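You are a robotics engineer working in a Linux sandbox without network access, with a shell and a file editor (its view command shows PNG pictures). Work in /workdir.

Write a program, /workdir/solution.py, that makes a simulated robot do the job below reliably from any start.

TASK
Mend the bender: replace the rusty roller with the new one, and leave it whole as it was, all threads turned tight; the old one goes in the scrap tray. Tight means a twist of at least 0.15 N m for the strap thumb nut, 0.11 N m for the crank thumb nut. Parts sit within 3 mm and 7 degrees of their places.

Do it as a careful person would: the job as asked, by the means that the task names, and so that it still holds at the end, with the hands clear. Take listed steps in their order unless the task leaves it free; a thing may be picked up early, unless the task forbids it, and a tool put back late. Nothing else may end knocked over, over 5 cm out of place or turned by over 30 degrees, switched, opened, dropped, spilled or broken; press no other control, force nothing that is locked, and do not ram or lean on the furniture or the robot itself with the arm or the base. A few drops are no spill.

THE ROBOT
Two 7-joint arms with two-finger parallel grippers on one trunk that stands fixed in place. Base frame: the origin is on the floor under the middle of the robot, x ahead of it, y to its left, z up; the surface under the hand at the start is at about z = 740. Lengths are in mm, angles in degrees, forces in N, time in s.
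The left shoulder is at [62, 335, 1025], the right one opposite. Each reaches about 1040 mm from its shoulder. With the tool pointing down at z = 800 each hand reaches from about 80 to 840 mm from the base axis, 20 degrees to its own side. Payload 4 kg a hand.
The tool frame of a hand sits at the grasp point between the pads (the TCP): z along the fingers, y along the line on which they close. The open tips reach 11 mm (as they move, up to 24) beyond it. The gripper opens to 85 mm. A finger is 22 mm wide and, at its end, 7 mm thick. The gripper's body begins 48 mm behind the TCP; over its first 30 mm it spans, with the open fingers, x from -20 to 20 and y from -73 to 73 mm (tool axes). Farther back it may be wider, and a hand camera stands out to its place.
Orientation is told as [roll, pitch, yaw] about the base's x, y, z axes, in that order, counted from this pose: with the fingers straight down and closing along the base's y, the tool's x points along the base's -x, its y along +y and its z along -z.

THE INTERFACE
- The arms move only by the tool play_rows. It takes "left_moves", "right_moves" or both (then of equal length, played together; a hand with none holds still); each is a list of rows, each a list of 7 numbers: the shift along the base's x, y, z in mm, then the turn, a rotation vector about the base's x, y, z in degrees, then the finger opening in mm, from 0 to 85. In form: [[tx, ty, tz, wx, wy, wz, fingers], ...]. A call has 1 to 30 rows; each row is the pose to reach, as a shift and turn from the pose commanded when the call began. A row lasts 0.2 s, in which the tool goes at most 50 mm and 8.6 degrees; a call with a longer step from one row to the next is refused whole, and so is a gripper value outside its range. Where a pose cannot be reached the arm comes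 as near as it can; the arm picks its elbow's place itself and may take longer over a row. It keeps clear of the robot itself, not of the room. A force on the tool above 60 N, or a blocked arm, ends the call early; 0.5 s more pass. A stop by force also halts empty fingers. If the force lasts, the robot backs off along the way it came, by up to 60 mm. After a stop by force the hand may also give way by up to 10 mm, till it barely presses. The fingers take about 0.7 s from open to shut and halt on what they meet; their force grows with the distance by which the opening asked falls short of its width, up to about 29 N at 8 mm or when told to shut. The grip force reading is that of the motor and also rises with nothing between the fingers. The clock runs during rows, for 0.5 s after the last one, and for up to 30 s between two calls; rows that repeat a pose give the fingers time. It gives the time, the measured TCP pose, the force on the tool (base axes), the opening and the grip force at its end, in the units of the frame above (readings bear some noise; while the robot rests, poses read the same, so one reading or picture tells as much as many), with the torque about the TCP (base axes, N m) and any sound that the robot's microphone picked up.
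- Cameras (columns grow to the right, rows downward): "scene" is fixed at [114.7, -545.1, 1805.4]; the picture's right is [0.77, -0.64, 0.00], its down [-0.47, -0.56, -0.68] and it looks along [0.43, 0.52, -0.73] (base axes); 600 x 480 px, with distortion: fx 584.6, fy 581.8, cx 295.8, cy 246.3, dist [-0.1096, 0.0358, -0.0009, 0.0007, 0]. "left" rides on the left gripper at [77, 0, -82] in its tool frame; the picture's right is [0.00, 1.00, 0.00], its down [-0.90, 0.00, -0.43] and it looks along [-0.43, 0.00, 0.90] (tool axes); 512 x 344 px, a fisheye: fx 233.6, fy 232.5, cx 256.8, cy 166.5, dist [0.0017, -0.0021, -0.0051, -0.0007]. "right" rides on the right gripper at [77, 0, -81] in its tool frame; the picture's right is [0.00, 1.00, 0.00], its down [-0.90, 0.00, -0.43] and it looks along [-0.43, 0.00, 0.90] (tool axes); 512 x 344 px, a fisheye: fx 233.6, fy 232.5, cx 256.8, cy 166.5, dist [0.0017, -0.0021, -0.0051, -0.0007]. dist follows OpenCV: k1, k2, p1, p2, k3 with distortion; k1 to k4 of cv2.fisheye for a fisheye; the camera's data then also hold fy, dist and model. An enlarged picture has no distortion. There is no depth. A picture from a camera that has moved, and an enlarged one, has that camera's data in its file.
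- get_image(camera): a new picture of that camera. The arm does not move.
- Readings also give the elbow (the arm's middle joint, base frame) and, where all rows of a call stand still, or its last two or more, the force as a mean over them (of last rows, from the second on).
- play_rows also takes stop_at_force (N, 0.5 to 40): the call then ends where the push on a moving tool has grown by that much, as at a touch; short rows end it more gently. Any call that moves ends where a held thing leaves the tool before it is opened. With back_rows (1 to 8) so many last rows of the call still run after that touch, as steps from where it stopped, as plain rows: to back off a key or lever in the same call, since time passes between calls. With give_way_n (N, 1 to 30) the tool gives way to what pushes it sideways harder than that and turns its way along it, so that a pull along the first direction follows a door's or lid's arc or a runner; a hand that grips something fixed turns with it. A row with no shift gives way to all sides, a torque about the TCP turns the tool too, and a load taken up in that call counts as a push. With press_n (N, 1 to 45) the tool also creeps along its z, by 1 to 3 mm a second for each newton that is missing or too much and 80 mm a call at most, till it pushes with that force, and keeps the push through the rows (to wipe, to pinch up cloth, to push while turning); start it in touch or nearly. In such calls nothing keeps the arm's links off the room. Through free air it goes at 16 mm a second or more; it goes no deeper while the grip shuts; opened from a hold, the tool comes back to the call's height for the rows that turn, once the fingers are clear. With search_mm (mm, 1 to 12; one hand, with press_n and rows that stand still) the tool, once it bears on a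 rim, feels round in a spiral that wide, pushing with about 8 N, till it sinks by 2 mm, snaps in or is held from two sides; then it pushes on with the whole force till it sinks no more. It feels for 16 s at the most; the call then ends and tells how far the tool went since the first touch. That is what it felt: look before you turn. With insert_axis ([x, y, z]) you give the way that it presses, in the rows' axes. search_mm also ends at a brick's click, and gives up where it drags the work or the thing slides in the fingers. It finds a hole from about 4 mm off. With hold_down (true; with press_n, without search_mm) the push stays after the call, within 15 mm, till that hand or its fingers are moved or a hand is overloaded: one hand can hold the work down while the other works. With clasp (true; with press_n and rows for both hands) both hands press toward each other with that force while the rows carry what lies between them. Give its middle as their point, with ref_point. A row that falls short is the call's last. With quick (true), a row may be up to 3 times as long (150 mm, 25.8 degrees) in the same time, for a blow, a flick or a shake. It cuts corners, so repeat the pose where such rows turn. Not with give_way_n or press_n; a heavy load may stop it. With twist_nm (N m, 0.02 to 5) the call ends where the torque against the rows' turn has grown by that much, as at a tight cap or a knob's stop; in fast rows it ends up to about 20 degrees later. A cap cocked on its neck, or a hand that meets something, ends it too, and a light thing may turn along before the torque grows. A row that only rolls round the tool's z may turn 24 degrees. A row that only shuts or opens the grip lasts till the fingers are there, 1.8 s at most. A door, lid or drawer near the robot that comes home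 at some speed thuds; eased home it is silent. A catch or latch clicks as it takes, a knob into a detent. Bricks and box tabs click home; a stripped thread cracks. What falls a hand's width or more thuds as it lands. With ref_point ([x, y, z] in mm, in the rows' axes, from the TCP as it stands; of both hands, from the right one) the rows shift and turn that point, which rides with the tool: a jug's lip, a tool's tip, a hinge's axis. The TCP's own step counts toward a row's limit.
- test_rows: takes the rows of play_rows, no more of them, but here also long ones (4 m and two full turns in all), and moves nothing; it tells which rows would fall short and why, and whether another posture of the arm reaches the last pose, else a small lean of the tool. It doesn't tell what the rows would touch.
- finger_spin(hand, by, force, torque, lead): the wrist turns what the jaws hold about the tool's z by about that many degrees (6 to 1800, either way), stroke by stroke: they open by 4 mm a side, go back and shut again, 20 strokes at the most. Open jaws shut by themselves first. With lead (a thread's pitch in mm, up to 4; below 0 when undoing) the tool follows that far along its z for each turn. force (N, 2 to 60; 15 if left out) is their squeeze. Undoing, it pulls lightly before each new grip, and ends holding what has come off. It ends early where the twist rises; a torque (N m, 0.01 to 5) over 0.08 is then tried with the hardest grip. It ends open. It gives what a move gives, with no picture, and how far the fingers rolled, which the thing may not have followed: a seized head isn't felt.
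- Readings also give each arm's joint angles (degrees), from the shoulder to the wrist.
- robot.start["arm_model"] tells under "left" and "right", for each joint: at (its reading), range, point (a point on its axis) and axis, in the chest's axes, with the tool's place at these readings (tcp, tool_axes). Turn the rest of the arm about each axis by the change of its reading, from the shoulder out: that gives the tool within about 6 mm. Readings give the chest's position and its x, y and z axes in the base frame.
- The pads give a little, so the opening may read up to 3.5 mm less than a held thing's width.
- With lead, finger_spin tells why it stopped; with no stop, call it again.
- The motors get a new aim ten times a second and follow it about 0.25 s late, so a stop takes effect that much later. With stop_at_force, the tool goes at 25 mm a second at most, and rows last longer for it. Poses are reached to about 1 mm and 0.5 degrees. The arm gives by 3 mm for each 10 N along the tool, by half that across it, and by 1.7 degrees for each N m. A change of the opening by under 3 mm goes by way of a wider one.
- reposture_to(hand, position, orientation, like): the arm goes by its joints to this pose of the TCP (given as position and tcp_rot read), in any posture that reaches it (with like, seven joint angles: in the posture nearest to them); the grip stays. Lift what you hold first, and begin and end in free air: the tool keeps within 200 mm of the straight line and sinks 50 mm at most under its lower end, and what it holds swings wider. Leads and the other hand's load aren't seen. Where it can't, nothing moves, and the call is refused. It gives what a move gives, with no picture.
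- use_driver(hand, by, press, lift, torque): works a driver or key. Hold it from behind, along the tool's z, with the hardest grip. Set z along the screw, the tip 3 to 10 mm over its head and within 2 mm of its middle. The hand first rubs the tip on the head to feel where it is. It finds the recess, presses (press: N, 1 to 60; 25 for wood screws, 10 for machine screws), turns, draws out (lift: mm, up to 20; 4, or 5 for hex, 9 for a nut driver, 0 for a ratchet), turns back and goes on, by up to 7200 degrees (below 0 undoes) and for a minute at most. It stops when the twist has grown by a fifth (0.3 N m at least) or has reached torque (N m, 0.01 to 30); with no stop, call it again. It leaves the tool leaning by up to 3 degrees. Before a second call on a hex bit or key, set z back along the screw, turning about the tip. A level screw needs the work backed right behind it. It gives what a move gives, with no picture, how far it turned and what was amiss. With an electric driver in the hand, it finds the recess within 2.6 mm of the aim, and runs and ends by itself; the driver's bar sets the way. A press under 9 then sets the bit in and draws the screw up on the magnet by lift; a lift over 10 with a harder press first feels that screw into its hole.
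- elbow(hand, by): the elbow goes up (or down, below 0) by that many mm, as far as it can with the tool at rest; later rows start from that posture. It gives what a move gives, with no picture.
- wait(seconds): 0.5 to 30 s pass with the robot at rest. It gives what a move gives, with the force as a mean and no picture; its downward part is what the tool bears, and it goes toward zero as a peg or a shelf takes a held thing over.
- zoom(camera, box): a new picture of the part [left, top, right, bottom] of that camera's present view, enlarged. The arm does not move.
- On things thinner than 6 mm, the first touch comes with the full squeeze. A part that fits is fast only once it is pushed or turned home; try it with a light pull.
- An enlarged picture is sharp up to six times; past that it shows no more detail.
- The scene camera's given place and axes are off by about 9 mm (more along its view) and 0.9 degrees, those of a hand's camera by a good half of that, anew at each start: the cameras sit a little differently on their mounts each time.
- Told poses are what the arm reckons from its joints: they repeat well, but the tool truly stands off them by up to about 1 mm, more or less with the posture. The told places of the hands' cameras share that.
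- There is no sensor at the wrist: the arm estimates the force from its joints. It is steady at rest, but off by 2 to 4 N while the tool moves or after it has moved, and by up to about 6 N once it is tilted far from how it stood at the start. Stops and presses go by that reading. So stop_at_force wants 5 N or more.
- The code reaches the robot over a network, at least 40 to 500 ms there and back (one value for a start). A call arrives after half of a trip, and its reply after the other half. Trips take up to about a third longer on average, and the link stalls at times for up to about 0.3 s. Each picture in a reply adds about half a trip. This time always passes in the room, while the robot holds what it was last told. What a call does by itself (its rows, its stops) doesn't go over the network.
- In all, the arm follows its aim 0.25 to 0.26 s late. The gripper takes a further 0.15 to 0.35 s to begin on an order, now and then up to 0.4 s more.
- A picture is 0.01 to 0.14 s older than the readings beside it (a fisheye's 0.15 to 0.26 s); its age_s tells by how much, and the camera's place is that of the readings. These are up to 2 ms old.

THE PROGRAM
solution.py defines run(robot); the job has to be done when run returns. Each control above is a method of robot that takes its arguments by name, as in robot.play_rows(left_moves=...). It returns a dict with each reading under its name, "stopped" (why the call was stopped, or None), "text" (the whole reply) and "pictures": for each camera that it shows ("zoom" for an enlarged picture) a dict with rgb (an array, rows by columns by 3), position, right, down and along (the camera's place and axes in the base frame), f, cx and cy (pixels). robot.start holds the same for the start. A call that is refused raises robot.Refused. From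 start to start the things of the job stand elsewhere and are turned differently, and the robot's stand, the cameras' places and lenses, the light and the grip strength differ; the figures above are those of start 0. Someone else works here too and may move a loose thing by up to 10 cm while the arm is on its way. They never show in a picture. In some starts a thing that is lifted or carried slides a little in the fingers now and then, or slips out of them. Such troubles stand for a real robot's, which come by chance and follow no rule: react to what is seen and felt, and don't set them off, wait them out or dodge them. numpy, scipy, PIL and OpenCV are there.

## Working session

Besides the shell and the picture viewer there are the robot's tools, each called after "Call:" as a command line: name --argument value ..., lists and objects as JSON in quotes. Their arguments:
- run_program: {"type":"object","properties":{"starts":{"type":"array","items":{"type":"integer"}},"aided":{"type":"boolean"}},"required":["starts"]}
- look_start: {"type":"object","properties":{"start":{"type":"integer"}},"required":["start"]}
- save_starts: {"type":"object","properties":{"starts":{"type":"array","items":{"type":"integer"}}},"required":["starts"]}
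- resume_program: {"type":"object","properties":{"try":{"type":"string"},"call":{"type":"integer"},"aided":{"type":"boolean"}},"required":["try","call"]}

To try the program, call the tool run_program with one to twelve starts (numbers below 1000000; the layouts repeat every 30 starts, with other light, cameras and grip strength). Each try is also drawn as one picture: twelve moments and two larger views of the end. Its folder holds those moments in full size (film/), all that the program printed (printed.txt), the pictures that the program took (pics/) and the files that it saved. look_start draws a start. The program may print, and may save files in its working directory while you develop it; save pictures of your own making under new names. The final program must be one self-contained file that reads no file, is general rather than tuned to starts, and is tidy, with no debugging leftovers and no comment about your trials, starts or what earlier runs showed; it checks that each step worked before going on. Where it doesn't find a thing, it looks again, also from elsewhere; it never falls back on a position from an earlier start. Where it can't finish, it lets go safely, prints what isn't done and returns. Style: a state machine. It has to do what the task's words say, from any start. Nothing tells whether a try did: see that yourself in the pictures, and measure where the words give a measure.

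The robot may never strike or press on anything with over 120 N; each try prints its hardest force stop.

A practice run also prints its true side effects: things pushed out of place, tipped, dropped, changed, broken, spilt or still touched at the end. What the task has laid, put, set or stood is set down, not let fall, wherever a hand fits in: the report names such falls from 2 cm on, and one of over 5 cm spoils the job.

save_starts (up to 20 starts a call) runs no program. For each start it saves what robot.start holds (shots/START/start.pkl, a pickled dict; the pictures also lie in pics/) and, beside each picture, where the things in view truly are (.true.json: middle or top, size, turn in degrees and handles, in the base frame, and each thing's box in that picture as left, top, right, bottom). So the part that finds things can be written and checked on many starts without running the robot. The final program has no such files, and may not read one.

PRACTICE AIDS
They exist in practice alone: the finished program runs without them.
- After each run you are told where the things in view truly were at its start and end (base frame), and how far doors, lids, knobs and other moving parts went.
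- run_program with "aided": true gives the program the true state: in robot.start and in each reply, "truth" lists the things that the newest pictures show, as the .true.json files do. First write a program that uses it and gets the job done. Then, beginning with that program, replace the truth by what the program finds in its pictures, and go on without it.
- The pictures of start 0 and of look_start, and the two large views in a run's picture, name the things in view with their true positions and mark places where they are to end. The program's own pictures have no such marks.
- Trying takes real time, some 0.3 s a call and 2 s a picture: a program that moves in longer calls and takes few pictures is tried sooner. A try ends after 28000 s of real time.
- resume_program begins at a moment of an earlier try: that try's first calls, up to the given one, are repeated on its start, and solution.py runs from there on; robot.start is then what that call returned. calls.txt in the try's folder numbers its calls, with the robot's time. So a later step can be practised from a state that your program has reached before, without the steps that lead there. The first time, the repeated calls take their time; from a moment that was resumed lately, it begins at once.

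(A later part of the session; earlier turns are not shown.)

```bash
cd /workdir && cat src/0_head* src/a_geom* src/b_view* src/c_things*
```

```text
"""Mends the bender: takes it apart, swaps the rusty roller for the new one and builds it up again.

The left arm does the work. Its camera finds things by laying the outlines of simple models on the
pictures' edges. Poses are 4x4 matrices in the base frame; lengths are in mm, angles in degrees.
A hand's pose has its origin at the TCP, z up along the tool, y along the closing line and the camera at -x.
"""
import functools
import itertools
import math

import cv2
import numpy as np
from scipy.spatial import cKDTree
from scipy.spatial.transform import Rotation

BENCH = 740.0       # height of the bench
TIP = 23.8          # how far the nearly shut fingers reach beyond the TCP
PLAY = 13           # how much wider than a part the fingers open to go round it
WRIST = 309.5       # from the TCP back to the wrist
UPPER_ARM, FOREARM = 420, 316
REACH = 265, 722    # usable distance of the wrist from the shoulder
LEAN = -35, 50      # how far the hand can lean near the bench; above 0 the camera is lifted
TWIST = -70, 180    # a stroke's ends, as the hand's yaw from its natural one
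TURNS = 6           # turns of a thumb nut from the thread's start to its seat
CRANK_DRAG = 5      # how far the tightening nut turns the crank along
SKIN = 0.25         # depth within a solid from which it hides a point
EDGE = 0.025        # contrast of a faint edge
DARK = 25           # brightness below which a picture is mostly grain


# ---------------------------------------------------------------- geometry

def turn(axis, degrees):
    """4x4 rotation about a named axis."""
    T = np.eye(4)
    T[:3, :3] = Rotation.from_euler(axis, degrees, degrees=True).as_matrix()
    return T


def shift(x=0.0, y=0.0, z=0.0):
    T = np.eye(4)
    T[:3, 3] = x, y, z
    return T


def small_motion(q):
    """4x4 from a shift (mm) and a rotation vector (degrees)."""
    T = shift(*q[:3])
    T[:3, :3] = Rotation.from_rotvec(q[3:6], degrees=True).as_matrix()
    return T


def raised(T, height):
    return shift(z=height) @ T


def apply(T, points):
    return np.asarray(points, float) @ T[:3, :3].T + T[:3, 3]


def rotvec(T):
    return Rotation.from_matrix(T[:3, :3]).as_rotvec(degrees=True)


def yaw_of(T):
    return math.degrees(math.atan2(T[1, 0] - T[0, 1], T[0, 0] + T[1, 1]))


def heading(vector):
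    return math.degrees(math.atan2(vector[1], vector[0]))


def tilt_of(T):
    return math.degrees(math.acos(np.clip(T[2, 2], -1, 1)))


def apart(A, B):
    """Level distance between two poses."""
    return float(np.linalg.norm(A[:2, 3] - B[:2, 3]))


def wrap(degrees, period=360.0):
    return (degrees + period / 2) % period - period / 2


def grid(*axes):
    return np.stack(np.meshgrid(*axes, indexing="ij"), -1).reshape(-1, len(axes))


def span(half, step):
    n = round(half / step)
    return np.arange(-n, n + 1) * step


def line(a, b, spacing):
    """Points along a segment, and their tangents."""
    a, b = np.array(a, float), np.array(b, float)
    length = np.linalg.norm(b - a)
    n = max(2, round(length / spacing))
    return a + (np.arange(n)[:, None] + 0.5) / n * (b - a), np.tile((b - a) / length, (n, 1))


def circle(r, centre, spacing):
    """Points along a level circle, and their tangents."""
    a = np.linspace(0, 2 * np.pi, max(12, round(2 * np.pi * r / spacing)), endpoint=False)
    return (np.c_[r * np.cos(a), r * np.sin(a), 0 * a] + centre, np.c_[-np.sin(a), np.cos(a), 0 * a])


def slab(start, way, low, high):
    """Range of t for which start + t * way lies between low and high."""
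    way = np.where(np.abs(way) < 1e-9, 1e-9, way)
    a, b = (low - start) / way, (high - start) / way
    return np.minimum(a, b), np.maximum(a, b)


class Ring:
    """A circular edge on a level face: a bore's mouth or a marking."""

    def __init__(self, r, z, x=0.0, y=0.0):
        self.r, self.centre = r, (x, y, z)

    def edges(self, eye, spacing):
        return [circle(self.r, self.centre, spacing)]

    def hides(self, points, eye):
        return np.zeros(len(points), bool)

    def fill(self, spacing):
        return np.empty((0, 3))


class Cylinder:
    """An upright cylinder; rims names the heights at which it shows a circular edge."""

    def __init__(self, r, low, high, x=0.0, y=0.0, rims=None, sides=True):
        self.r, self.low, self.high, self.xy = r, low, high, np.array([x, y])
        self.rims, self.sides = (low, high) if rims is None else rims, sides

    def edges(self, eye, spacing):
        found = [circle(self.r, (*self.xy, z), spacing) for z in self.rims]
        to_eye = eye[:2] - self.xy
        far = np.linalg.norm(to_eye)
        if self.sides and far > 1.5 * self.r:
            for side in (-1, 1):
                a = math.atan2(to_eye[1], to_eye[0]) + side * math.acos(self.r / far)
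                xy = self.xy + self.r * np.array([math.cos(a), math.sin(a)])
                found.append(line((*xy, self.low), (*xy, self.high), spacing))
        return found

    def hides(self, points, eye):
        way, p = eye - points, points[:, :2] - self.xy
        t0, t1 = slab(points[:, 2], way[:, 2], self.low + SKIN, self.high - SKIN)
        a = (way[:, :2] ** 2).sum(1) + 1e-9
        b = (p * way[:, :2]).sum(1)
        root = np.sqrt(np.maximum(b * b - a * ((p * p).sum(1) - (self.r - SKIN) ** 2), 0))
        return np.maximum(np.maximum(t0, (-b - root) / a), 0) < np.minimum(t1, (root - b) / a)

    def fill(self, spacing):
        heights = np.linspace(self.low, self.high, 2 + int((self.high - self.low) / spacing))
        return np.vstack([circle(self.r, (*self.xy, z), spacing)[0] for z in heights])


class Box:
    """A box along the axes that shows the edges of its top, or of a side where it is seen from there."""

    def __init__(self, low, high):
        self.low, self.high = np.array(low, float), np.array(high, float)
        self.corners = grid(*zip(self.low, self.high))

    def edges(self, eye, spacing):
        beyond = (eye - np.clip(eye, self.low, self.high)) * (1, 1, 3)
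        axis = np.abs(beyond).argmax()
        level = (self.high if beyond[axis] > 0 else self.low)[axis]
        face = self.corners[self.corners[:, axis] == level][[0, 1, 3, 2]]
        return [line(a, b, spacing) for a, b in zip(face, np.roll(face, 1, 0))]

    def hides(self, points, eye):
        t0, t1 = slab(points, eye - points, self.low + SKIN, self.high - SKIN)
        return np.maximum(t0.max(1), 0) < t1.min(1)

    def fill(self, spacing):
        return grid(*(np.linspace(a, b, 2 + int((b - a) / spacing)) for a, b in zip(self.low, self.high)))

    def distance(self, points):
        """To the nearest of the points; below 0 where one is inside."""
        beyond = np.maximum(self.low - points, points - self.high)
        return (np.linalg.norm(np.maximum(beyond, 0), axis=1) + np.minimum(beyond.max(1), 0)).min()


class Wall(Box):
    """A box that shows only the outer edge of its top."""

    def edges(self, eye, spacing):
        return [max(super().edges(eye, spacing), key=lambda edge: np.abs(edge[0][:, :2]).max(1).mean())]


def corners(boxes):
    return np.vstack([box.corners for box in boxes])


def outline(solids, T, eye, spacing, others=()):
    """The edges of solids at pose T that the eye sees: points and tangents in the solids' frame.

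    others lists (solids, pose) of things that may hide them.
    """
    local_eye = apply(np.linalg.inv(T), eye)
    pieces = [e for s in solids for e in s.edges(local_eye, spacing)]
    points, tangents = np.vstack([p for p, _ in pieces]), np.vstack([t for _, t in pieces])
    seen = np.ones(len(points), bool)
    for group, pose in [(solids, T), *others]:
        back = np.linalg.inv(pose)
        there, eye_there = apply(back @ T, points), apply(back, eye)
        for solid in group:
            seen &= ~solid.hides(there, eye_there)
    return points[seen], tangents[seen]


# ---------------------------------------------------------------- pictures

FINE = 2, 1.5, 1, 0.7, 0.5, 0.5     # shrinking reaches of a fit
GOOD_FIT = 0.6                      # share of an outline that has to lie on edges


def good_fit(pose):
    """The models are truest from above, so less is asked of a thing on its side."""
    return GOOD_FIT - 0.1 * (abs(pose[2, 2]) < 0.7)


def told_camera(picture):
    pose = shift(*picture["position"])
    pose[:3, :3] = Rotation.from_matrix(np.c_[picture["right"], picture["down"], picture["along"]]).as_matrix()
    return pose


class View:
    """A picture of the hand's camera; mount is the camera's pose on the hand.

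    in_hand lists (solids, pose) of the fingers and of what they hold, which hide other things.
    """

    def __init__(self, picture, hand, mount, in_hand=()):
        self.rgb = np.ascontiguousarray(picture["rgb"][:, :, :3])
        self.hand, self.pose, self.in_hand = hand, hand @ mount, in_hand
        self.focal = np.array([picture["f"], picture.get("fy", picture["f"])])
        self.centre = np.array([picture["cx"], picture["cy"]])
        self.fisheye = picture.get("model") == "fisheye"
        self.dist = picture.get("dist")

    @property
    def eye(self):
        return self.pose[:3, 3]

    def project(self, points):
        p = (np.asarray(points, float) - self.eye) @ self.pose[:3, :3]
        if not self.fisheye:
            return self.centre + self.focal * p[..., :2] / np.maximum(p[..., 2:], 1e-3)
        r = np.maximum(np.hypot(p[..., 0], p[..., 1]), 1e-9)
        angle = np.minimum(np.arctan2(r, p[..., 2]), 1.4)
        angle = angle * (1 + sum(k * angle ** (2 * i + 2) for i, k in enumerate(self.dist)))
        return self.centre + self.focal * p[..., :2] * (angle / r)[..., None]

    def shows(self, pixels):
        inside = ((pixels > 2) & (pixels < np.array(self.rgb.shape[1::-1]) - 3)).all(-1)
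        if self.fisheye:
            inside &= np.linalg.norm((pixels - self.centre) / self.focal, axis=-1) < 1.05
        return inside

    def scale(self, point):
        """Pixels to the mm at a point."""
        across = np.cross(point - self.eye, self.pose[:3, 1])
        return np.linalg.norm(self.project(point + across / np.linalg.norm(across)) - self.project(point))

    def smooth(self):
        return cv2.GaussianBlur(self.rgb.astype(np.float32), (0, 0), 0.9)

    def tone(self):
        """Log colour, in which an edge is as strong in the shade as in the light."""
        return np.log(self.smooth + DARK)

    def slopes(self):
        """Edge direction, as a doubled angle, times the edge's strength squared."""
        gx, gy = (cv2.Sobel(self.tone, cv2.CV_32F, *d, scale=1 / 8) for d in ((1, 0), (0, 1)))
        return np.dstack([(gx * gx - gy * gy).sum(2), 2 * (gx * gy).sum(2)])

    def edge_field(self, reach):
        """The slopes spread over reach pixels, with all clear edges alike in strength."""
        field = cv2.GaussianBlur(self.slopes, (0, 0), max(reach / 2, 0.6)) * max(reach / 2, 1)
        return field / (np.linalg.norm(field, axis=2, keepdims=True) + EDGE ** 2)

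    def normals(self, points, tangents):
        pixels = self.project(points)
        along = self.project(points + 0.2 * tangents) - pixels
        along /= np.linalg.norm(along, axis=-1, keepdims=True) + 1e-9
        return pixels, np.stack([-along[..., 1], along[..., 0]], -1)

    def nearest_edges(self, pixels, normals, reach):
        """For each pixel, the offset to the best edge along its normal, and that edge's weight."""
        reach = max(reach, 2.0)
        steps, along = span(reach + 1, 0.5), normals[:, ::-1] * (1, -1)
        at = pixels[:, None] + steps[:, None] * normals[:, None]
        profile = np.mean([cv2.remap(self.smooth, (at + k * along[:, None]).astype(np.float32), None,
                                     cv2.INTER_LINEAR, borderMode=cv2.BORDER_REPLICATE)
                           for k in span(3, 1.5)], 0)
        slope = np.linalg.norm(profile[:, 2:] - profile[:, :-2], axis=2)
        left, mid, right, steps = slope[:, :-2], slope[:, 1:-1], slope[:, 2:], steps[2:-2]
        contrast = mid / (profile[:, 2:-2].mean(2) + DARK)
        merit = np.where((mid >= left) & (mid > right), contrast / (contrast + 3 * EDGE), 0)
        merit = merit * np.exp(-0.5 * (steps / (0.6 * reach)) ** 2)
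        best = np.arange(len(pixels)), merit.argmax(1)
        left, mid, right, contrast = left[best], mid[best], right[best], contrast[best]
        offset = steps[best[1]] + 0.25 * (right - left) / np.maximum(2 * mid - left - right, 1e-6)
        weight = contrast ** 2 / (contrast ** 2 + EDGE ** 2) * (merit[best] > 0)
        return np.where(merit[best] > 0, offset, 0), weight


def sample(image, pixels):
    at = np.rint(pixels).astype(int)
    return image[np.clip(at[..., 1], 0, image.shape[0] - 1), np.clip(at[..., 0], 0, image.shape[1] - 1)]


def moved(T, motion):
    """T after a shift and a turn about its own origin, both told along the base's axes."""
    return shift(*T[:3, 3]) @ small_motion(motion) @ shift(*-T[:3, 3]) @ T


def rate_poses(view, solids, T, motions, reach, others=()):
    """How well the outline lies on the picture's edges after each of the motions."""
    points, tangents = outline(solids, T, view.eye, max(2.0, reach), [*others, *view.in_hand])
    if len(points) < 8:
        return np.zeros(len(motions))
    field, marks = view.edge_field(reach * view.scale(T[:3, 3])), []
    for batch in np.array_split(motions, 1 + len(motions) // 2000):
        R = (Rotation.from_rotvec(batch[:, 3:], degrees=True).as_matrix() @ T[:3, :3]).transpose(0, 2, 1)
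        pixels, n = view.normals(points @ R + (T[:3, 3] + batch[:, :3])[:, None], tangents @ R)
        f = sample(field, pixels)
        match = f[..., 0] * (n[..., 0] ** 2 - n[..., 1] ** 2) + f[..., 1] * 2 * n[..., 0] * n[..., 1]
        marks.append((match * view.shows(pixels)).mean(1))
    return np.concatenate(marks)


def fit_edges(place, sigma, reaches, spacing=1.0):
    """Fits parameters so that outlines lie on the pictures' edges.

    place(q) sets the views' cameras and lists (view, solids, pose, others); sigma tells how far each
    parameter may be from 0 (0: held). Gives the parameters and the share of the outline that is met.
    """
    sigma = np.array(sigma, float)
    free, q = np.flatnonzero(sigma), np.zeros(len(sigma))
    for reach in reaches:
        models, normals, targets, weights, scales = {}, [], [], [], []
        for index, (view, solids, T, others) in enumerate(place(q)):
            points, tangents = outline(solids, T, view.eye, spacing, others)
            pixels, n = view.normals(apply(T, points), tangents @ T[:3, :3].T)
            keep = view.shows(pixels)
            if keep.sum() < 8:
                continue
            scale = view.scale(T[:3, 3])
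            offset, weight = view.nearest_edges(pixels[keep], n[keep], reach * scale)
            models[index] = points[keep]
            normals.append(n[keep])
            targets.append((pixels[keep] * n[keep]).sum(1) + offset)
            weights.append(weight)
            scales.append(np.full(len(weight), scale))
        if not models:
            return q, 0.0
        normals, targets, weights, scales = map(np.concatenate, (normals, targets, weights, scales))

        def misfit(q):
            pixels = np.vstack([view.project(apply(T, models[index]))
                                for index, (view, _, T, _) in enumerate(place(q)) if index in models])
            return ((pixels * normals).sum(1) - targets) / scales

        error = misfit(q)
        J = np.stack([(misfit(q + 0.01 * e) - error) / 0.01 for e in np.eye(len(q))[free]], 1)
        step = np.zeros(len(free))
        for _ in range(6):
            w = weights * spacing / (1 + ((error + J @ step) / (0.35 * reach)) ** 2)
            step = -np.linalg.solve((J.T * w) @ J + np.diag(sigma[free] ** -2.0),
                                    (J.T * w) @ error + q[free] / sigma[free] ** 2)
        q[free] += step
    near = np.abs(misfit(q)) < np.maximum(0.9 * reaches[-1], 1 / scales)
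    return q, float(np.mean(near * weights))


def fit_pose(views, solids, T, sigma, reaches, others=()):
    """Refines a pose by a small motion about its origin; gives it with the share of the outline that is met."""
    def place(q):
        return [(view, solids, moved(T, q), [*others, *view.in_hand]) for view in views]

    q, met = fit_edges(place, sigma, reaches)
    return moved(T, q), met


def level_motions(half, step, yaws=(0,)):
    return grid(span(half, step), span(half, step), [0], [0], [0], yaws)


def colour_mark(view, shape, poses):
    """How well the shape's colour stands out from its surroundings at each of the poses, from 0 to 1."""
    shade = view.tone @ shape.colour.astype(np.float32)
    found, seen = [], np.ones(len(poses), bool)
    for points in (shape.inside, shape.outside):
        pixels = view.project(points @ poses[:, :3, :3].transpose(0, 2, 1) + poses[:, None, :3, 3])
        found.append(sample(shade, pixels))
        seen &= view.shows(pixels).mean(1) > 0.8
    inside, outside = found
    contrast = np.maximum(inside.mean(1) - 0.5 * inside.std(1) - np.quantile(outside, 0.65, axis=1), 0)
    return np.tanh(1.5 * contrast) * seen


def likely_poses(view, shape, spots, others=(), count=16):
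    """Where a shape may stand on one of the spots: (mark, pose), the best first."""
    attitudes, found = shape.turned(shape.rests[0]), []
    poses = np.repeat(attitudes, len(spots), 0)
    poses[:, :3, 3] += np.tile(spots, (len(attitudes), 1))
    marks = np.concatenate([colour_mark(view, shape, batch) for batch in np.array_split(poses, 1 + len(poses) // 20000)])
    for _ in range(count):
        guess, colour = poses[marks.argmax()], marks.max()
        if colour < 0.25:
            break
        marks[(np.linalg.norm(poses[:, :3, 3] - guess[:3, 3], axis=1) < 20)
              & ((poses[:, :3, :3] * guess[:3, :3]).sum((1, 2)) > 2.7)] = 0
        motions = level_motions(12, 2, span(15 * bool(shape.period), 3))
        edges = rate_poses(view, shape.solids, guess, motions, 3.0, others)
        found.append((colour * edges.max(), moved(guess, motions[edges.argmax()])))
    return sorted(found, key=lambda entry: -entry[0])


def changed_spots(view, earlier, spots, colour):
    """Those of the spots near which a view has more of a colour than an earlier one."""
    pixels = [v.project(spots + (0, 0, 6)) for v in (view, earlier)]
    gain = (sample(view.tone, pixels[0]) - sample(earlier.tone, pixels[1])) @ colour
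    changed = spots[(gain > np.median(gain) + 0.35) & view.shows(pixels[0]) & earlier.shows(pixels[1])]
    return spots[cKDTree(changed).query_ball_point(spots, 14, return_length=True) >= 15]

# ---------------------------------------------------------------- the things

class Shape:
    """What a thing looks like and where it is gripped; its origin is the middle of its foot.

    colour weighs the log of red, green and blue so that the points inside stand out from those outside
    by about 1. After a turn by period it looks the same (0: round). rests are the ways in which it may lie,
    the upright one first. The pads bear on one of the contacts, along its y, and their tips reach depth
    beyond it; the opening then reads about width. Its edges show within slack of the solids' ones.
    """

    def __init__(self, solids, colour, inside, outside, period=0, rests=(np.eye(4),),
                 contacts=(), depth=0, width=0, slack=0.5):
        self.solids, self.colour, self.inside, self.outside = solids, np.array(colour), inside, outside
        self.period, self.slack, self.contacts, self.depth, self.width = period, slack, contacts, depth, width
        self.points = np.vstack([solid.fill(6) for solid in solids])
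        self.rests = [self.grounded(rest) for rest in rests]

    def middle(self, T):
        return apply(T, (self.points.min(0) + self.points.max(0)) / 2)

    def lowest(self, T):
        return min(apply(T, self.points)[:, 2].min(), T[2, 3])

    def grounded(self, T):
        """T shifted so that the shape lies on the origin."""
        return shift(*-self.middle(T)[:2], -self.lowest(T)) @ T

    def turned(self, rest):
        """A rest in all the directions that look different."""
        period = self.period if abs(rest[2, 2]) > 0.99 else 360
        return [turn("z", yaw) @ rest for yaw in range(0, period or 1, 12)]


def around(r, z, x=0.0):
    return circle(r, (x, 0, z), r * 0.6)[0]


def thumb_nut(r, collar, bore, colour):
    solids = [Cylinder(collar, 0, 5.3, rims=(0,)), Cylinder(r, 5.3, 15), Ring(bore, 15), Ring(bore, 0)]
    return Shape(solids, colour, around(0.62 * r, 12), around(r + 8, 8),
                 rests=[turn("y", tilt) for tilt in (0, 50, 90, 135, 180)],
                 contacts=[shift(z=10)], depth=7, width=1.93 * r)


def roller(colour):
    solids = [Cylinder(17.9, 0.2, 6.2), Cylinder(17.9, 9.6, 15.2), Cylinder(8, 0.2, 50.4, rims=(50.4,)),
              Ring(7, 52), Ring(4.28, 52), Ring(4.28, 0)]
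    return Shape(solids, colour, np.vstack([around(13, 11), around(5.5, 45)]), around(27, 8),
                 rests=[turn("y", tilt) for tilt in (0, 90, 105)], contacts=[shift(z=41)], depth=11, width=15)


RED_NUT = thumb_nut(14.7, 8, 4.28, (2.2, -2.2, 0))
BLACK_NUT = thumb_nut(12.25, 7, 3.29, (-2.2, 0, 0))
BRASS_ROLLER = roller((0, 2.0, -2.0))
RUSTY_ROLLER = roller((3.0, -3.0, 0))
STRAP = Shape(
    [Box((-70.6, -14.6, 0.3), (70.6, 14.6, 7.9)), Ring(8.85, 7.9), Ring(3.85, 7.9, 58), Ring(3.85, 7.9, -58)],
    (1.0, 0, 1.5), grid([-45, -22, 22, 45, 66], [-8, 8], [8]), grid([-55, 0, 55], [-25, 25], [4]),
    period=180, rests=[np.eye(4), turn("y", 18), turn("x", 45)], contacts=[shift(z=4)], depth=2.7, width=29.5)
CRANK = Shape(
    [Cylinder(12, 0, 14), Ring(4.28, 14), Box((10, -6.8, 3.5), (68, 6.8, 9)),
     Cylinder(6.2, 11, 18, 62, rims=(11,), sides=False), Cylinder(8.5, 18, 37, 62, rims=(35,))],
    (0, -2.2, 0), np.vstack([around(8, 10)[::2], grid([18, 26, 34, 42], [0], [8]), grid([59, 65], [0], [22, 32])]),
    np.vstack([grid([22, 40], [-17, 17], [-4, 20]), [(0, 21, -8), (0, -21, 22), (-21, 0, 7), (82, 0, 20)]]),
    period=360, rests=[turn("y", 3), turn("x", 88), turn("x", -88)],
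    contacts=[shift(30, 0, 7), shift(62, 0, 28) @ turn("z", 90)], depth=5, width=13.5)
TRAY = Shape(
    [Wall((-46, y, 0), (46, y + 3, 28.5)) for y in (-55, 52)]
    + [Wall((x, -46, 0), (x + 3, 46, 28.5)) for x in (-55, 52)],
    (1.6, -1.6, 0), grid([-44, 0, 44], [-44, 0, 44], [20]),
    np.vstack([grid([-68, 68], [-35, 35], [15]), grid([-35, 35], [-68, 68], [15])]), period=90, slack=1.2)
TRAY_FLOOR = Box((-52, -52, 0), (52, 52, 4))
# The bender's fixed frame has its origin on the bench under the spindle.
FRAME = Shape(
    [Box((-72.5, -99, 0), (36.5, 99, 20)), Box((-61.4, -84, 20), (25, 84, 32)), Cylinder(4, 32, 109, rims=())]
    + [solid for y in (-30, 30) for solid in
       (Cylinder(13, 32, 48, -32.5, y), Ring(10.5, 48, -32.5, y), Ring(6.5, 48, -32.5, y))]
    + [solid for y in (-58, 58) for solid in (Cylinder(8, 32, 54, 0, y), Cylinder(3, 54, 72, 0, y, rims=()))],
    (-4.0, 4.0, 0), grid([-52, -40, -28], [-74, -60, 60, 74], [32]),
    np.vstack([grid([-45, -20, 10], [-92, 92], [20]), [(0, 0, 113), (-60, 0, 120)]]), period=360)

ON_BENDER, JAMMED, LOOSE, IN_HAND, IN_TRAY = "on the bender", "jammed", "loose", "in the hand", "in the tray"


class Thing:
    """A thing of the job. A part has its seat in the bender's frame, on a pin whose top is at the height pin."""

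    def __init__(self, name, shape, where=LOOSE, seat=None, pin=0, pitch=0, tight=0):
        self.name, self.shape, self.where, self.seat, self.pin = name, shape, where, seat, pin
        self.pitch, self.tight = pitch, tight
        self.pose = None
        self.checked = self.doubted = False
        self.mishaps = self.takes = 0


def finger_boxes(opening, inset=0.0):
    """The two fingers in the hand's frame."""
    inner = opening / 2 - inset
    steps = [(11, 8, -TIP, -14), (11, 18, -14, 14), (19, 36, 14, 48)]
    return [Box((-x, y, low), (x, y + thick, high)) for x, thick, low, high in steps for y in (inner, -inner - thick)]


HAND_BODY = [Box((-20, -73, 48), (20, 73, 78)), Box((-45, -52, 70), (45, 52, 300)),
             Box((-108, -22, 68), (-45, 22, 125))]
```

```bash
cd /workdir && cat src/d_arm.py src/e_scene.py
```

```text
# ---------------------------------------------------------------- the arm

class Trouble(Exception):
    """A step did not work out."""


def hand_pose(reply, side="left"):
    pose = shift(*reply[side + "_position"])
    pose[:3, :3] = Rotation.from_euler("xyz", reply[side + "_tcp_rot"], degrees=True).as_matrix()
    return pose


def row(start, end, opening):
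    return [*map(float, end[:3, 3] - start[:3, 3]), *map(float, rotvec(end @ np.linalg.inv(start))), float(opening)]


class Arm:
    """The left arm: aim is the pose last commanded, pose the one last measured."""

    def __init__(self, robot):
        self.robot, start = robot, robot.start
        self.shoulder = start["chest position"] + np.dot(start["arm_model"]["left"]["point"][1], start["chest axes"])
        self.opening = 85.0
        self.read(start)
        self.aim = self.pose
        self.lens = start["pictures"]["left"]
        self.mount = np.linalg.inv(self.pose) @ told_camera(self.lens)

    def read(self, reply):
        self.pose, self.stopped = hand_pose(reply), reply["stopped"]
        self.width, self.torque = reply["left_grip_width"], reply["left_torque"][2]

    def natural_yaw(self, T):
        """The yaw at which the last joint is at its middle: the camera is on the far side."""
        return 180 + heading(T[:3, 3] - self.shoulder)

    def twist(self, T):
        return wrap(yaw_of(T) - self.natural_yaw(T) - 65) + 65

    def posture(self, hand):
        """With the elbow upright: the forearm's roll, the wrist's bend, the last joint's twist and the elbow's y."""
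        wrist = apply(hand, (0, 0, WRIST)) - self.shoulder
        far, swing = np.linalg.norm(wrist), heading(wrist)
        if not REACH[0] < far < REACH[1]:
            return (math.inf,) * 4
        dip = math.acos((FOREARM ** 2 + far ** 2 - UPPER_ARM ** 2) / (2 * FOREARM * far)) - math.asin(wrist[2] / far)
        R = (turn("z", 180 + swing) @ turn("y", 90 - math.degrees(dip))).T @ hand
        elbow = self.shoulder[1] + wrist[1] - FOREARM * math.cos(dip) * math.sin(math.radians(swing))
        return heading(-R[:, 2]), tilt_of(R), wrap(heading((R[2, 0], -R[2, 1])) - 65) + 65, elbow

    def facing(self, T, twist=0.0, lean=0.0):
        """The hand at T's place; a lean above 0 lifts the camera."""
        return shift(*T[:3, 3]) @ turn("z", self.natural_yaw(T) + twist) @ turn("y", lean)

    def path(self, start, end, step=45.0):
        """Poses a row apart; the hand never turns through the last joint's stop."""
        ends = []
        for T in (start, end):
            yaw = self.natural_yaw(T) + self.twist(T)
            ends.append(np.r_[T[:3, 3], rotvec(T @ turn("z", -yaw)), yaw])
        change = ends[1] - ends[0]
        count = max(np.linalg.norm(change[:3]) / step, (np.linalg.norm(change[3:6]) + abs(change[6])) / 8)
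        return [small_motion(q) @ turn("z", q[6]) for q in np.linspace(*ends, 2 + int(count))[1:]]

    def send(self, rows, end, **options):
        self.read(self.robot.play_rows(left_moves=rows, **options))
        self.aim, self.opening = self.pose if self.stopped else end, rows[-1][6]
        if self.stopped and not options:
            raise Trouble(f"the arm was stopped ({self.stopped})")

    def play(self, poses, opening=None, **options):
        opening = self.opening if opening is None else opening
        for first in range(0, len(poses), 20):
            batch = poses[first:first + 20]
            self.send([row(self.aim, T, opening) for T in batch], batch[-1], **options)
            if self.stopped:
                break

    def go(self, *corners, opening=None, step=45.0):
        """Moves through free air and comes to rest."""
        poses = [self.aim]
        for corner in corners:
            if not np.allclose(corner, poses[-1], atol=1e-3):
                poses += self.path(poses[-1], corner, step)
        self.play(poses[1:] + poses[-1:], opening)

    def home_in(self, target):
        """Comes down on target in short steps that take out the arm's error without reversing its joints."""
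        for height, gain in ((6, 1.0), (3, 0.7), (0, 0.6)):
            error = np.array(row(self.aim, self.pose, 0)[:6])
            self.aim = moved(self.aim, gain * error)
            self.play(self.path(self.aim, raised(target, height)))

    def feel(self, target, force):
        """Moves slowly toward target till something resists; tells whether something did."""
        self.play(self.path(self.aim, target, step=5.0), stop_at_force=force)
        return bool(self.stopped)

    def feel_for_hole(self):
        self.send([[0.0] * 7] * 2, self.aim, press_n=8, search_mm=4, insert_axis=[0, 0, -1])
        self.aim = self.pose

    def set_fingers(self, opening):
        self.play([self.aim], opening)

    def roll(self, angle, rise=0.0, step=24.0, opening=None, **options):
        """Turns the upright hand about its own axis; the fingers go to opening first."""
        rows = [] if opening is None else [[0.0] * 6 + [float(opening)]]
        opening = self.opening if opening is None else opening
        shares = np.linspace(0, 1, 1 + math.ceil(abs(angle) / step))[1:]
        rows += [[0.0, 0.0, float(rise * k), 0.0, 0.0, float(angle * k), float(opening)] for k in shares]
        self.send(rows, raised(self.aim, rise) @ turn("z", angle), **options)

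    def straighten(self, target):
        """Goes to target with the elbow upright and the last joint at its middle."""
        swing = 180 - self.natural_yaw(target)
        angles = Rotation.from_matrix(target[:3, :3]).as_euler("xyz", degrees=True)
        self.read(self.robot.reposture_to(hand="left", position=target[:3, 3].tolist(), orientation=angles.tolist(),
                                          like=[float(swing), 40, 0, 80, 0, 60, 0]))
        self.aim = self.pose
        if self.stopped:
            raise Trouble(f"the arm was stopped ({self.stopped})")

    def picture(self, points=None):
        """The camera's whole view, or an enlargement of the part of it that holds the points."""
        if points is None:
            return self.robot.get_image(camera="left")["pictures"]["left"]
        pixels = View(self.lens, self.pose, self.mount).project(points)
        size = np.array(self.lens["rgb"].shape[1::-1])
        half = np.clip(np.ptp(pixels, axis=0).max() / 2 + 14, 44, 150)
        middle = np.clip((pixels.min(0) + pixels.max(0)) / 2, half, size - half)
        box = [int(v) for v in (*(middle - half), *(middle + half))]
        return self.robot.zoom(camera="left", box=box)["pictures"]["zoom"]


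def park_right_arm(robot):
    """Takes the right hand out of the way, turning its last joint away from the stop."""
    start = hand_pose(robot.start, "right")
    way = np.array([350, -340, 1100]) - start[:3, 3]
    yaw = -math.copysign(40, robot.start["right_joint angles"][6])
    shares = np.linspace(0, 1, 7 + int(np.linalg.norm(way) / 45))[1:]
    robot.play_rows(right_moves=[[*map(float, way * k), 0, 0, float(yaw * k), 85] for k in shares])


# ---------------------------------------------------------------- the bench

FRONT, BACK, WALL = 210, 100, 385   # from the spindle to the bench's front edge, the things behind, the left wall
LOOKOUTS = (-40, 30), (-20, 200), (-20, -170), (-130, 150), (-130, -120)


class Scene:
    """What is known of the things on the bench, the looking that finds it out, and the ways among them."""

    def __init__(self, arm):
        self.arm = arm
        self.bender, self.tray = Thing("bender", FRAME, ON_BENDER), Thing("scrap tray", TRAY)
        self.old = Thing("rusty roller", RUSTY_ROLLER, ON_BENDER, shift(z=32), 110)
        self.new = Thing("new roller", BRASS_ROLLER, LOOSE, shift(z=32), 110)
        self.crank = Thing("crank", CRANK, ON_BENDER, shift(z=84) @ turn("z", 180), 110)
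        self.strap = Thing("top strap", STRAP, ON_BENDER, shift(z=54) @ turn("z", 90), 110)
        self.upper = [
            self.strap,
            Thing("right strap thumb nut", BLACK_NUT, ON_BENDER, shift(0, -58, 62), 72, pitch=1.0, tight=0.15),
            Thing("left strap thumb nut", BLACK_NUT, ON_BENDER, shift(0, 58, 62), 72, pitch=1.0, tight=0.15),
            self.crank,
            Thing("crank thumb nut", RED_NUT, ON_BENDER, shift(z=98), 110, pitch=1.25, tight=0.11)]
        self.parts = [self.old, self.new, *self.upper]
        self.things = [self.bender, self.tray, *self.parts]
        self.held, self.grip = None, np.eye(4)
        self.overview = self.earlier = None
        self.failures = []

    def seat(self, part):
        return self.bender.pose @ part.seat

    def set_bender(self, pose):
        self.bender.pose = pose
        for part in (self.old, *self.upper):
            part.pose = self.seat(part)

    def standing(self, but=None):
        return [t for t in self.things if t.pose is not None and t is not but and t is not self.held]

    def others(self, but=None):
        return [(t.shape.solids, t.pose) for t in self.standing(but)]

    def cloud(self, but=None):
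        return np.vstack([apply(t.pose, t.shape.points) for t in self.standing(but)])

    # ---- ways

    def effort(self, hand, opening, cloud):
        """How awkward a pose of the hand is; infinite where it is out of reach or touches something."""
        arm, (x, y) = self.arm, self.bender.pose[:2, 3]
        roll, bend, twist, elbow = arm.posture(hand)
        if not (abs(roll) < 70 and 12 < bend < 105 and elbow - 1.7 * twist + 0.5 * abs(roll) < y + WALL - 85
                and all(-90 < angle < 215 - 0.8 * tilt_of(hand) for angle in (twist, arm.twist(hand)))):
            return math.inf
        body, local = apply(hand, corners(HAND_BODY)), apply(np.linalg.inv(hand), cloud)
        behind = max(x + BACK, hand[0, 3] + 30) + 0.65 * (body[:, 2] - BENCH) - body[:, 0]
        gap = min(behind.min(), (y + WALL - body[:, 1]).min(), (body[:, 2] - BENCH).min(),
                  *(box.distance(local) for box in finger_boxes(opening) + HAND_BODY))
        if gap < 1.0:
            return math.inf
        failed = sum(apart(hand, T) < 50 and np.linalg.norm(row(hand, T, 0)[3:]) < 25 for T in self.failures)
        return max(twist, -2.5 * twist) / 150 + abs(roll) / 40 + tilt_of(hand) / 8 + 25 / gap + 2 * failed

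    def easiest(self, hands, opening, but=None):
        """The least awkward of the hand's poses, with its effort."""
        cloud = self.cloud(but)
        return min(((self.effort(hand, opening, cloud), hand) for hand in hands), key=lambda entry: entry[0])

    def travel(self, target, opening=None):
        """Goes to target, as high on the way as the hand and its load need to clear all things."""
        arm, cloud = self.arm, self.cloud()
        arm.aim = arm.pose
        boxes = finger_boxes(arm.width if self.held else max(arm.width, opening or 0)) + HAND_BODY
        if self.held:
            load = apply(self.grip, self.held.shape.points)
            boxes.append(Box(load.min(0), load.max(0)))
        for height in np.arange(BENCH, BENCH + 330, 6):
            ends = [raised(T, max(0, height - T[2, 3])) for T in (arm.pose, target)]
            way = [ends[0], *arm.path(*ends, step=15)]
            if (all(apply(T, corners(boxes))[:, 2].min() > BENCH + 58 for T in way)
                    and all(box.distance(apply(np.linalg.inv(T), cloud)) > 10 for T in way for box in boxes)):
                break
        if opening is not None and not np.allclose(ends[0], arm.pose):
            arm.go(ends[0])
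        arm.go(*ends, target, opening=opening, step=25 if self.held else 45)
        if np.abs(row(target, arm.pose, 0)).max() > 6:
            raise Trouble("the arm fell short")

    def holds(self, part):
        """For each lean of the hand, the easiest way to grip a part where it lies: (effort, hand)."""
        shape = part.shape
        contact = min((part.pose @ c for c in shape.contacts), key=lambda T: round(abs(T[2, 1])))
        room = contact[2, 3] - shape.lowest(part.pose) - 1.3
        if shape.period:
            yaws = heading(contact[:, 1]) + np.array([-90, 90])
        else:
            yaws = heading(contact[:, 2]) + np.arange(0, 360, 15 if abs(contact[2, 2]) > 0.99 else 180)
        for lean in (0, 10, 20, 30, -15) + (40, LEAN[1], -25, LEAN[0]) * (tilt_of(part.pose) > 10):
            sin, cos = abs(math.sin(math.radians(lean))), math.cos(math.radians(lean))
            corner = np.clip((room - 2.5 * cos) / (sin + 1e-6), 5, 11)
            depth = min(shape.depth, (room - corner * sin) / cos)
            back = turn("y", lean) @ shift(np.sign(lean) * (corner - 11), 0, TIP - depth)
            effort, hand = self.easiest([shift(*contact[:3, 3]) @ turn("z", yaw) @ back for yaw in yaws],
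                                        shape.width + PLAY, but=part)
            if effort < math.inf and depth > 0:
                yield effort + (11 - corner) / 3, hand

    def dragging(self, part):
        """The hand's pose with its shut fingers on a part's top, and the way along which the part gains most room."""
        points, others = apply(part.pose, part.shape.points), cKDTree(self.cloud(part))
        top = shift(*points[points[:, 2] > points[:, 2].max() - 2].mean(0))
        edge = points[:, 0].min() - (self.bender.pose[0, 3] - FRONT) - 20

        def room(way):
            return sum(min(25, edge + k * way[0], others.query(points + k * way)[0].min()) for k in (0.15, 0.4, 0.7, 1))

        hands = [self.arm.facing(top, twist, lean) @ shift(z=TIP) for twist, lean in grid(range(0, 180, 30), (0, 15))]
        effort, hand = self.easiest(hands, 0, but=part)
        if effort == math.inf:
            raise Trouble(f"the hand cannot get at the {part.name}")
        return hand, shift(*max((40 * turn("z", yaw)[:3, 0] for yaw in range(0, 360, 15)), key=room))

    def hands_for(self, shape, pose, grip, twists=range(-60, 181, 30)):
        """The poses of the hand that bring a shape, held in grip, to pose or to one that looks the same."""
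        hand = pose @ np.linalg.inv(grip)
        if shape.period:
            angles = np.arange(0, 360, shape.period)
        else:
            angles = np.array(twists) - self.arm.twist(hand)
        return [moved(pose, [0, 0, 0, 0, 0, angle]) @ np.linalg.inv(grip) for angle in angles]

    def seating(self, part, grip):
        """The hand's pose that puts a part on its seat, or a nut on the start of its thread: (effort, hand)."""
        seat = raised(self.seat(part), TURNS * part.pitch)
        if part is self.crank:
            seat = seat @ turn("z", CRANK_DRAG)
        if tilt_of(grip) > (9 if part.pitch else 36):
            return math.inf, None
        if part.pitch:
            return 0.0, self.hands_for(part.shape, seat, grip, [TWIST[1]])[0]
        return self.easiest(self.hands_for(part.shape, seat, grip), part.shape.width + PLAY, but=part)

    def scrapping(self, grip):
        """The hand's pose that sets the rusty roller down in the tray: (effort, hand)."""
        shape, toward = self.old.shape, self.arm.shoulder[:2] - self.tray.pose[:2, 3]
        rest, options = righted(shape, grip, LEAN if tilt_of(grip) < 36 else (0, 0)), []
        for nearer in (0, 15):
            spot = shift(*(self.tray.pose[:2, 3] + nearer * toward / np.linalg.norm(toward)), BENCH + 4)
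            effort, hand = self.easiest(self.hands_for(shape, spot @ rest, grip), 30, but=self.old)
            options.append((effort + nearer / 20, hand))
        return min(options, key=lambda entry: entry[0])

    def bare_spot(self, shape, grip, leans, taken):
        """The hand's pose that sets a shape down near the bender, away from the points taken: (effort, hand)."""
        x, y = self.bender.pose[:2, 3]
        things, options = cKDTree(taken[:, :2]), []
        clutter = np.linalg.norm(self.overview.edge_field(4.0), axis=2)
        rest, leaning = righted(shape, grip, leans), tilt_of(grip) > 25
        yaws = range(0, 360, 30) if leaning else {0: [0], 180: [0, 90], 360: [180, 210, 240]}[shape.period]
        for dx, dy, yaw in grid(range(-165, 61, 15), range(-210, 271, 15), yaws):
            pose = shift(x + dx, y + dy, BENCH) @ turn("z", yaw) @ rest
            points = apply(pose, shape.points)
            room = things.query(points[::3, :2])[0].min()
            border = min(points[:, 0].min() - x + FRONT, x + BACK - points[:, 0].max(),
                         y + WALL - 60 - points[:, 1].max())
            if room > 16 and border > 22 and not self.over_tray(pose):
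                busy = sample(clutter, self.overview.project(apply(pose, shape.outside))).mean()
                cost = math.hypot(dx, dy) / 70 + (50 + 50 * leaning) / (room - 12) + 70 / (border - 12) + 5 * busy
                options.append((cost, pose))
        best = math.inf, None
        for cost, pose in sorted(options, key=lambda entry: entry[0]):
            if cost + 1.5 + tilt_of(rest @ np.linalg.inv(grip)) / 8 < best[0]:
                hands = [pose @ np.linalg.inv(grip)] if leaning else self.hands_for(shape, pose, grip, (0, 45, 90, 180))
                effort, hand = self.easiest(hands, shape.width + PLAY)
                best = min(best, (cost + effort, hand), key=lambda entry: entry[0])
        return best

    def parking(self, leans):
        """Where the hand sets its load down, leaving room for the long strap while that is yet to come off."""
        taken = self.cloud()
        if self.strap.where == self.old.where == ON_BENDER:
            grip = shift(z=STRAP.depth - TIP) @ np.linalg.inv(STRAP.contacts[0])
            effort, hand = self.bare_spot(STRAP, grip, leans, taken)
            if effort < math.inf:
                taken = np.vstack([taken, apply(hand @ grip, STRAP.points)])
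        return self.bare_spot(self.held.shape, self.grip, leans, taken)

    def over_tray(self, pose):
        tray = self.tray.pose
        return tray is not None and np.abs(apply(np.linalg.inv(tray), pose[:3, 3])[:2]).max() < 50

    def over_pin(self, part, pose):
        return part.seat is not None and apart(pose, self.seat(part)) < 12

    def is_astray(self, part):
        """Whether a loose part lies otherwise than upright on the bare bench."""
        T = part.pose
        return part.where == LOOSE and (tilt_of(T) > 10 or T[2, 3] > BENCH + 8 or self.over_tray(T))

    def ground(self, places, but=None):
        """The points of the bench, the tray's floor or the bender's steps at these places."""
        spots = np.c_[places, np.full(len(places), BENCH)]
        for thing, box in ((self.tray, TRAY_FLOOR), (self.bender, FRAME.solids[0]), (self.bender, FRAME.solids[1])):
            if thing in self.standing(but):
                local = apply(np.linalg.inv(thing.pose), spots)
                spots[((local > box.low) & (local < box.high))[:, :2].all(1), 2] = BENCH + box.high[2]
        return spots

    # ---- looking

    def view(self, thing=None, pose=None, margin=10):
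        """A picture from where the hand is: all of it, or an enlargement of a thing at pose."""
        arm = self.arm
        in_hand = [(finger_boxes(arm.width, 1.0), arm.pose)]
        if self.held:
            in_hand.append((self.held.shape.solids, arm.pose @ self.grip))
        if thing is None:
            return View(arm.picture(), arm.pose, arm.mount, in_hand)
        points = apply(pose, thing.shape.points)
        return View(arm.picture(np.vstack([points + margin * way for way in (*np.eye(3), *-np.eye(3))])),
                    arm.pose, arm.mount, in_hand)

    def look_from(self, x, y):
        """Takes the overview from high above a place."""
        arm, place = self.arm, shift(x, y, BENCH + 325)
        while np.linalg.norm(apply(arm.facing(place, lean=12), (0, 0, WRIST)) - arm.shoulder) > REACH[1]:
            place = shift(x=-10) @ place
        hand, clear = arm.facing(place, lean=12), raised(arm.aim, max(0, BENCH + 230 - arm.pose[2, 3]))
        arm.go(clear, hand if self.overview else clear)
        arm.straighten(hand)
        arm.go(opening=85)
        self.earlier, self.overview = self.overview, self.view()

    def refine(self, thing, guess, views, half, rise=0):
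        """A thing's pose within half of guess and up to rise above it, with the share of its outline that is met."""
        shape, others = thing.shape, self.others(thing)
        turns, droop = bool(shape.period) or abs(guess[2, 2]) < 0.9, 2 * (shape is CRANK and len(views) > 1)
        motions = grid(span(half, 1.5), span(half, 1.5), np.arange(rise + 1), [0], [0], span(12 * turns, 2.5))
        marks = sum(rate_poses(view, shape.solids, guess, motions, 2.0, others) for view in views)
        start = moved(guess, motions[marks.argmax()])
        return fit_pose(views, shape.solids, start, [half / 3, half / 3, 4 * bool(rise), droop, droop, 4 * turns],
                        np.maximum(FINE, shape.slack), others)

    def has_room(self, thing, pose):
        """Whether a pose of a thing is not merely the outline of another one."""
        return np.median(cKDTree(self.cloud(thing)).query(apply(pose, thing.shape.points))[0]) > 3.6

    def note(self, thing, pose, met):
        """Takes a pose that fits the pictures for a thing's own; tells whether it did."""
        found = met > good_fit(pose) and self.has_room(thing, pose)
        if found:
            thing.pose = pose
        return found

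    def go_and_view(self, thing, pose, twists, stand, margin):
        """A picture of pose and its margin from the easiest of some sides, with the hand at stand; None out of reach."""
        middle = shift(*thing.shape.middle(pose))
        effort, hand = self.easiest([self.arm.facing(middle, twist, lean) @ stand
                                     for twist in twists for lean in (0, 12, 25, -12)], 85)
        if effort == math.inf:
            return None
        self.travel(hand)
        return self.view(thing, pose, margin)

    def look_closely(self, thing, rise=0):
        """Looks whether a thing is about where it was, and notes just where."""
        view = self.go_and_view(thing, thing.pose, (0, 45, 90), shift(37, 0, 138), 14)
        return bool(view) and self.note(thing, *self.refine(thing, thing.pose, [view], 1.5 if rise else 15, rise))

    def best_pose(self, thing, views, rests, spots):
        """The pose of a thing, turned anyhow in one of the rests on one of the spots, that fits the views best.

        Gives it with the share of its outline that is met.
        """
        shape, others, place = thing.shape, self.others(thing), shift(*np.median(spots, 0))
        offsets, starts, fits = np.c_[spots - place[:3, 3], 0 * spots], [], [(0.0, place, 0.0)]

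        def rate(T, motions, reach):
            return sum(rate_poses(view, shape.solids, T, motions, reach) for view in views)

        for rest in rests:
            poses = shape.turned(rest)
            marks = np.array([rate(place @ T, offsets, 3.0 if shape.period else 2.0) for T in poses])
            for _ in range(5):
                which, where = np.unravel_index(marks.argmax(), marks.shape)
                marks[which, np.linalg.norm(spots - spots[where], axis=1) < 7] = -np.inf
                starts.append(shift(*spots[where]) @ poses[which])
        for T in [T for T in starts if self.has_room(thing, T)]:
            turns = bool(shape.period) or abs(T[2, 2]) < 0.99
            motions = level_motions(4.5, 1.5, span(8 * turns, 2))
            T = moved(T, motions[rate(T, motions, 1.5).argmax()])
            for sigma, handicap in (([2, 2, 0, 0, 0, 4 * turns], 0.45), ([3, 3, 3, 6, 6, 6 * turns], 0.57)):
                pose, met = fit_pose(views, shape.solids, T, sigma, np.maximum((3,) + FINE, shape.slack), others)
                length = sum(len(outline(shape.solids, pose, view.eye, 1.0, others)[0]) for view in views)
                colour = np.mean([colour_mark(view, shape, pose[None]) for view in views])
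                fits.append((length * (met + 0.15 * colour - handicap), pose, met))
        return max(fits, key=lambda entry: entry[0])[1:]

    def make_out(self, thing, guess, rests, spots):
        """Looks at guess from two sides, whether a thing lies there in one of the rests on one of the spots."""
        views = [self.go_and_view(thing, guess, twists, shift(z=135), 25) for twists in ((-30, 0, 30), (110, 170))]
        views = [view for view in views if view]
        return bool(views) and self.note(thing, *self.best_pose(thing, views, rests, spots))

    def find_on_pin(self, part):
        seat, period = self.seat(part), part.shape.period
        spots = seat[:3, 3] + grid(span(6, 2), span(6, 2), np.arange(0, part.pin - part.seat[2, 3] + 2, 2))
        if not self.make_out(part, raised(seat, 10), [np.eye(4)], spots):
            return False
        askew = period and abs(wrap(yaw_of(part.pose) - yaw_of(seat), period)) > 10
        part.where = JAMMED if not part.pitch and (askew or part.pose[2, 3] > seat[2, 3] + 3) else ON_BENDER
        return True

    def find_near(self, thing, guess):
        shape = thing.shape
        spots = self.ground(shape.middle(guess)[:2] + grid(span(24, 2), span(24, 2)), thing)
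        if not self.make_out(thing, raised(guess, np.median(spots[:, 2]) - shape.lowest(guess)), shape.rests, spots):
            return False
        thing.where, thing.checked = LOOSE, False
        return True

    def seems_there(self, thing):
        """Whether the overview shows a thing about where it was."""
        if thing.pose is None:
            return False
        motions = level_motions(6, 2)
        edges = rate_poses(self.overview, thing.shape.solids, thing.pose, motions, 3.0, self.others(thing))
        pose = moved(thing.pose, motions[edges.argmax()])
        return edges.max() * colour_mark(self.overview, thing.shape, pose[None])[0] > 0.2

    def is_unmoved(self, thing):
        return thing.pose is not None and not thing.doubted and self.look_closely(thing)

    def guesses(self, thing):
        """Poses worth a close look for a thing: where the bench has changed, where it was, what the lookouts show."""
        x, y = self.bender.pose[:2, 3]
        spots = self.ground(grid(x + np.arange(8 - FRONT, 280, 3), y + np.arange(-420, WALL, 3)), thing)
        if thing.pose is not None:
            for colour in (thing.shape.colour, -thing.shape.colour):
                changed = changed_spots(self.overview, self.earlier, spots, colour)
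                changed = changed[np.argsort(np.linalg.norm(changed - thing.pose[:3, 3], axis=1))[:2000]]
                if len(changed):
                    yield self.best_pose(thing, [self.overview], thing.shape.rests, changed)[0]
                yield thing.pose
        spots = spots[cKDTree(self.cloud(thing)).query(spots + (0, 0, 10))[0] > 8][::3]
        for dx, dy in LOOKOUTS:
            self.look_from(x + dx, y + dy)
            found = likely_poses(self.overview, thing.shape, spots, self.others(thing))
            yield from [pose for mark, pose in found if mark > 0.15][:3]

    def search(self, thing):
        """Finds a thing anew; tells whether it did."""
        if thing.pose is not None and self.over_pin(thing, thing.pose) and self.find_on_pin(thing):
            return True
        tried = []
        for guess in self.guesses(thing):
            middle = thing.shape.middle(guess)[:2]
            if all(np.linalg.norm(middle - other) > 15 for other in tried):
                if self.find_near(thing, guess):
                    return True
                tried.append(middle)
        return thing.seat is not None and self.find_on_pin(thing)

    def measure_grip(self):
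        """Looks how the load now lies in the fingers; tells whether it could be made out."""
        arm, shape = self.arm, self.held.shape
        points = apply(arm.pose @ self.grip, shape.points)
        picture = arm.picture(np.vstack([points + (0, 0, 5), points - (0, 0, 5)]))
        view = View(picture, np.eye(4), arm.mount, [(finger_boxes(arm.width, 1.0), np.eye(4))])
        ray = (self.grip @ shape.contacts[0])[:3, 3] - view.eye
        ray = ray * (1, 0, 1) / np.linalg.norm(ray)
        slides = grid(span(9, 0.6), span(10, 2))
        grip, met = fit_pose([view], shape.solids, self.grip, [1.5, 0.5, 0, 0, 0, 0.5], FINE[1:])
        fits = [(met + 0.06, grip)]
        for depth in (0, -2.5, 2.5, -5, 5, 8):
            motions = np.c_[depth * ray + slides[:, :1] * np.cross(ray, (0, 1, 0)), slides[:, 1:] * (0, 1, 0)]
            marks = rate_poses(view, shape.solids, self.grip, motions, 1.0) - 0.012 * np.abs(slides[:, 1])
            grip, met = fit_pose([view], shape.solids, moved(self.grip, motions[marks.argmax()]),
                                 [3, 0.5, 3, 0.5, 4 if shape.period else 1, 0.5], FINE[1:])
            fits.append((met - 0.005 * np.linalg.norm(row(self.grip, grip, 0)), grip))
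        met, grip = max(fits, key=lambda entry: entry[0])
        if met > GOOD_FIT:
            self.grip = grip
        return met > GOOD_FIT


def between_pads(shape, grip):
    """A part's pose in the hand once the pads have pushed it to their middle and square to them."""
    contact = max(shape.contacts, key=lambda c: abs((grip @ c)[1, 1]))
    T = grip @ contact
    pitch, flip = math.degrees(math.atan2(T[0, 2], T[2, 2])), 180 * (shape.period > 0 and T[1, 1] < 0)
    return shift(T[0, 3], 0, T[2, 3]) @ turn("y", pitch) @ turn("z", flip) @ np.linalg.inv(contact)


def righted(shape, grip, leans=LEAN):
    """How a part that is held in grip comes down on the origin, as near to upright as the hand can lean."""
    hand = shape.rests[0] @ np.linalg.inv(grip)
    lean = math.degrees(math.atan2(-hand[2, 0], hand[2, 2]))
    pose = shape.grounded(hand @ turn("y", np.clip(lean, *leans) - lean) @ grip)
    tips = apply(pose @ np.linalg.inv(grip), corners(finger_boxes(shape.width)))[:, 2].min()
    return raised(pose, max(0, -tips))
```

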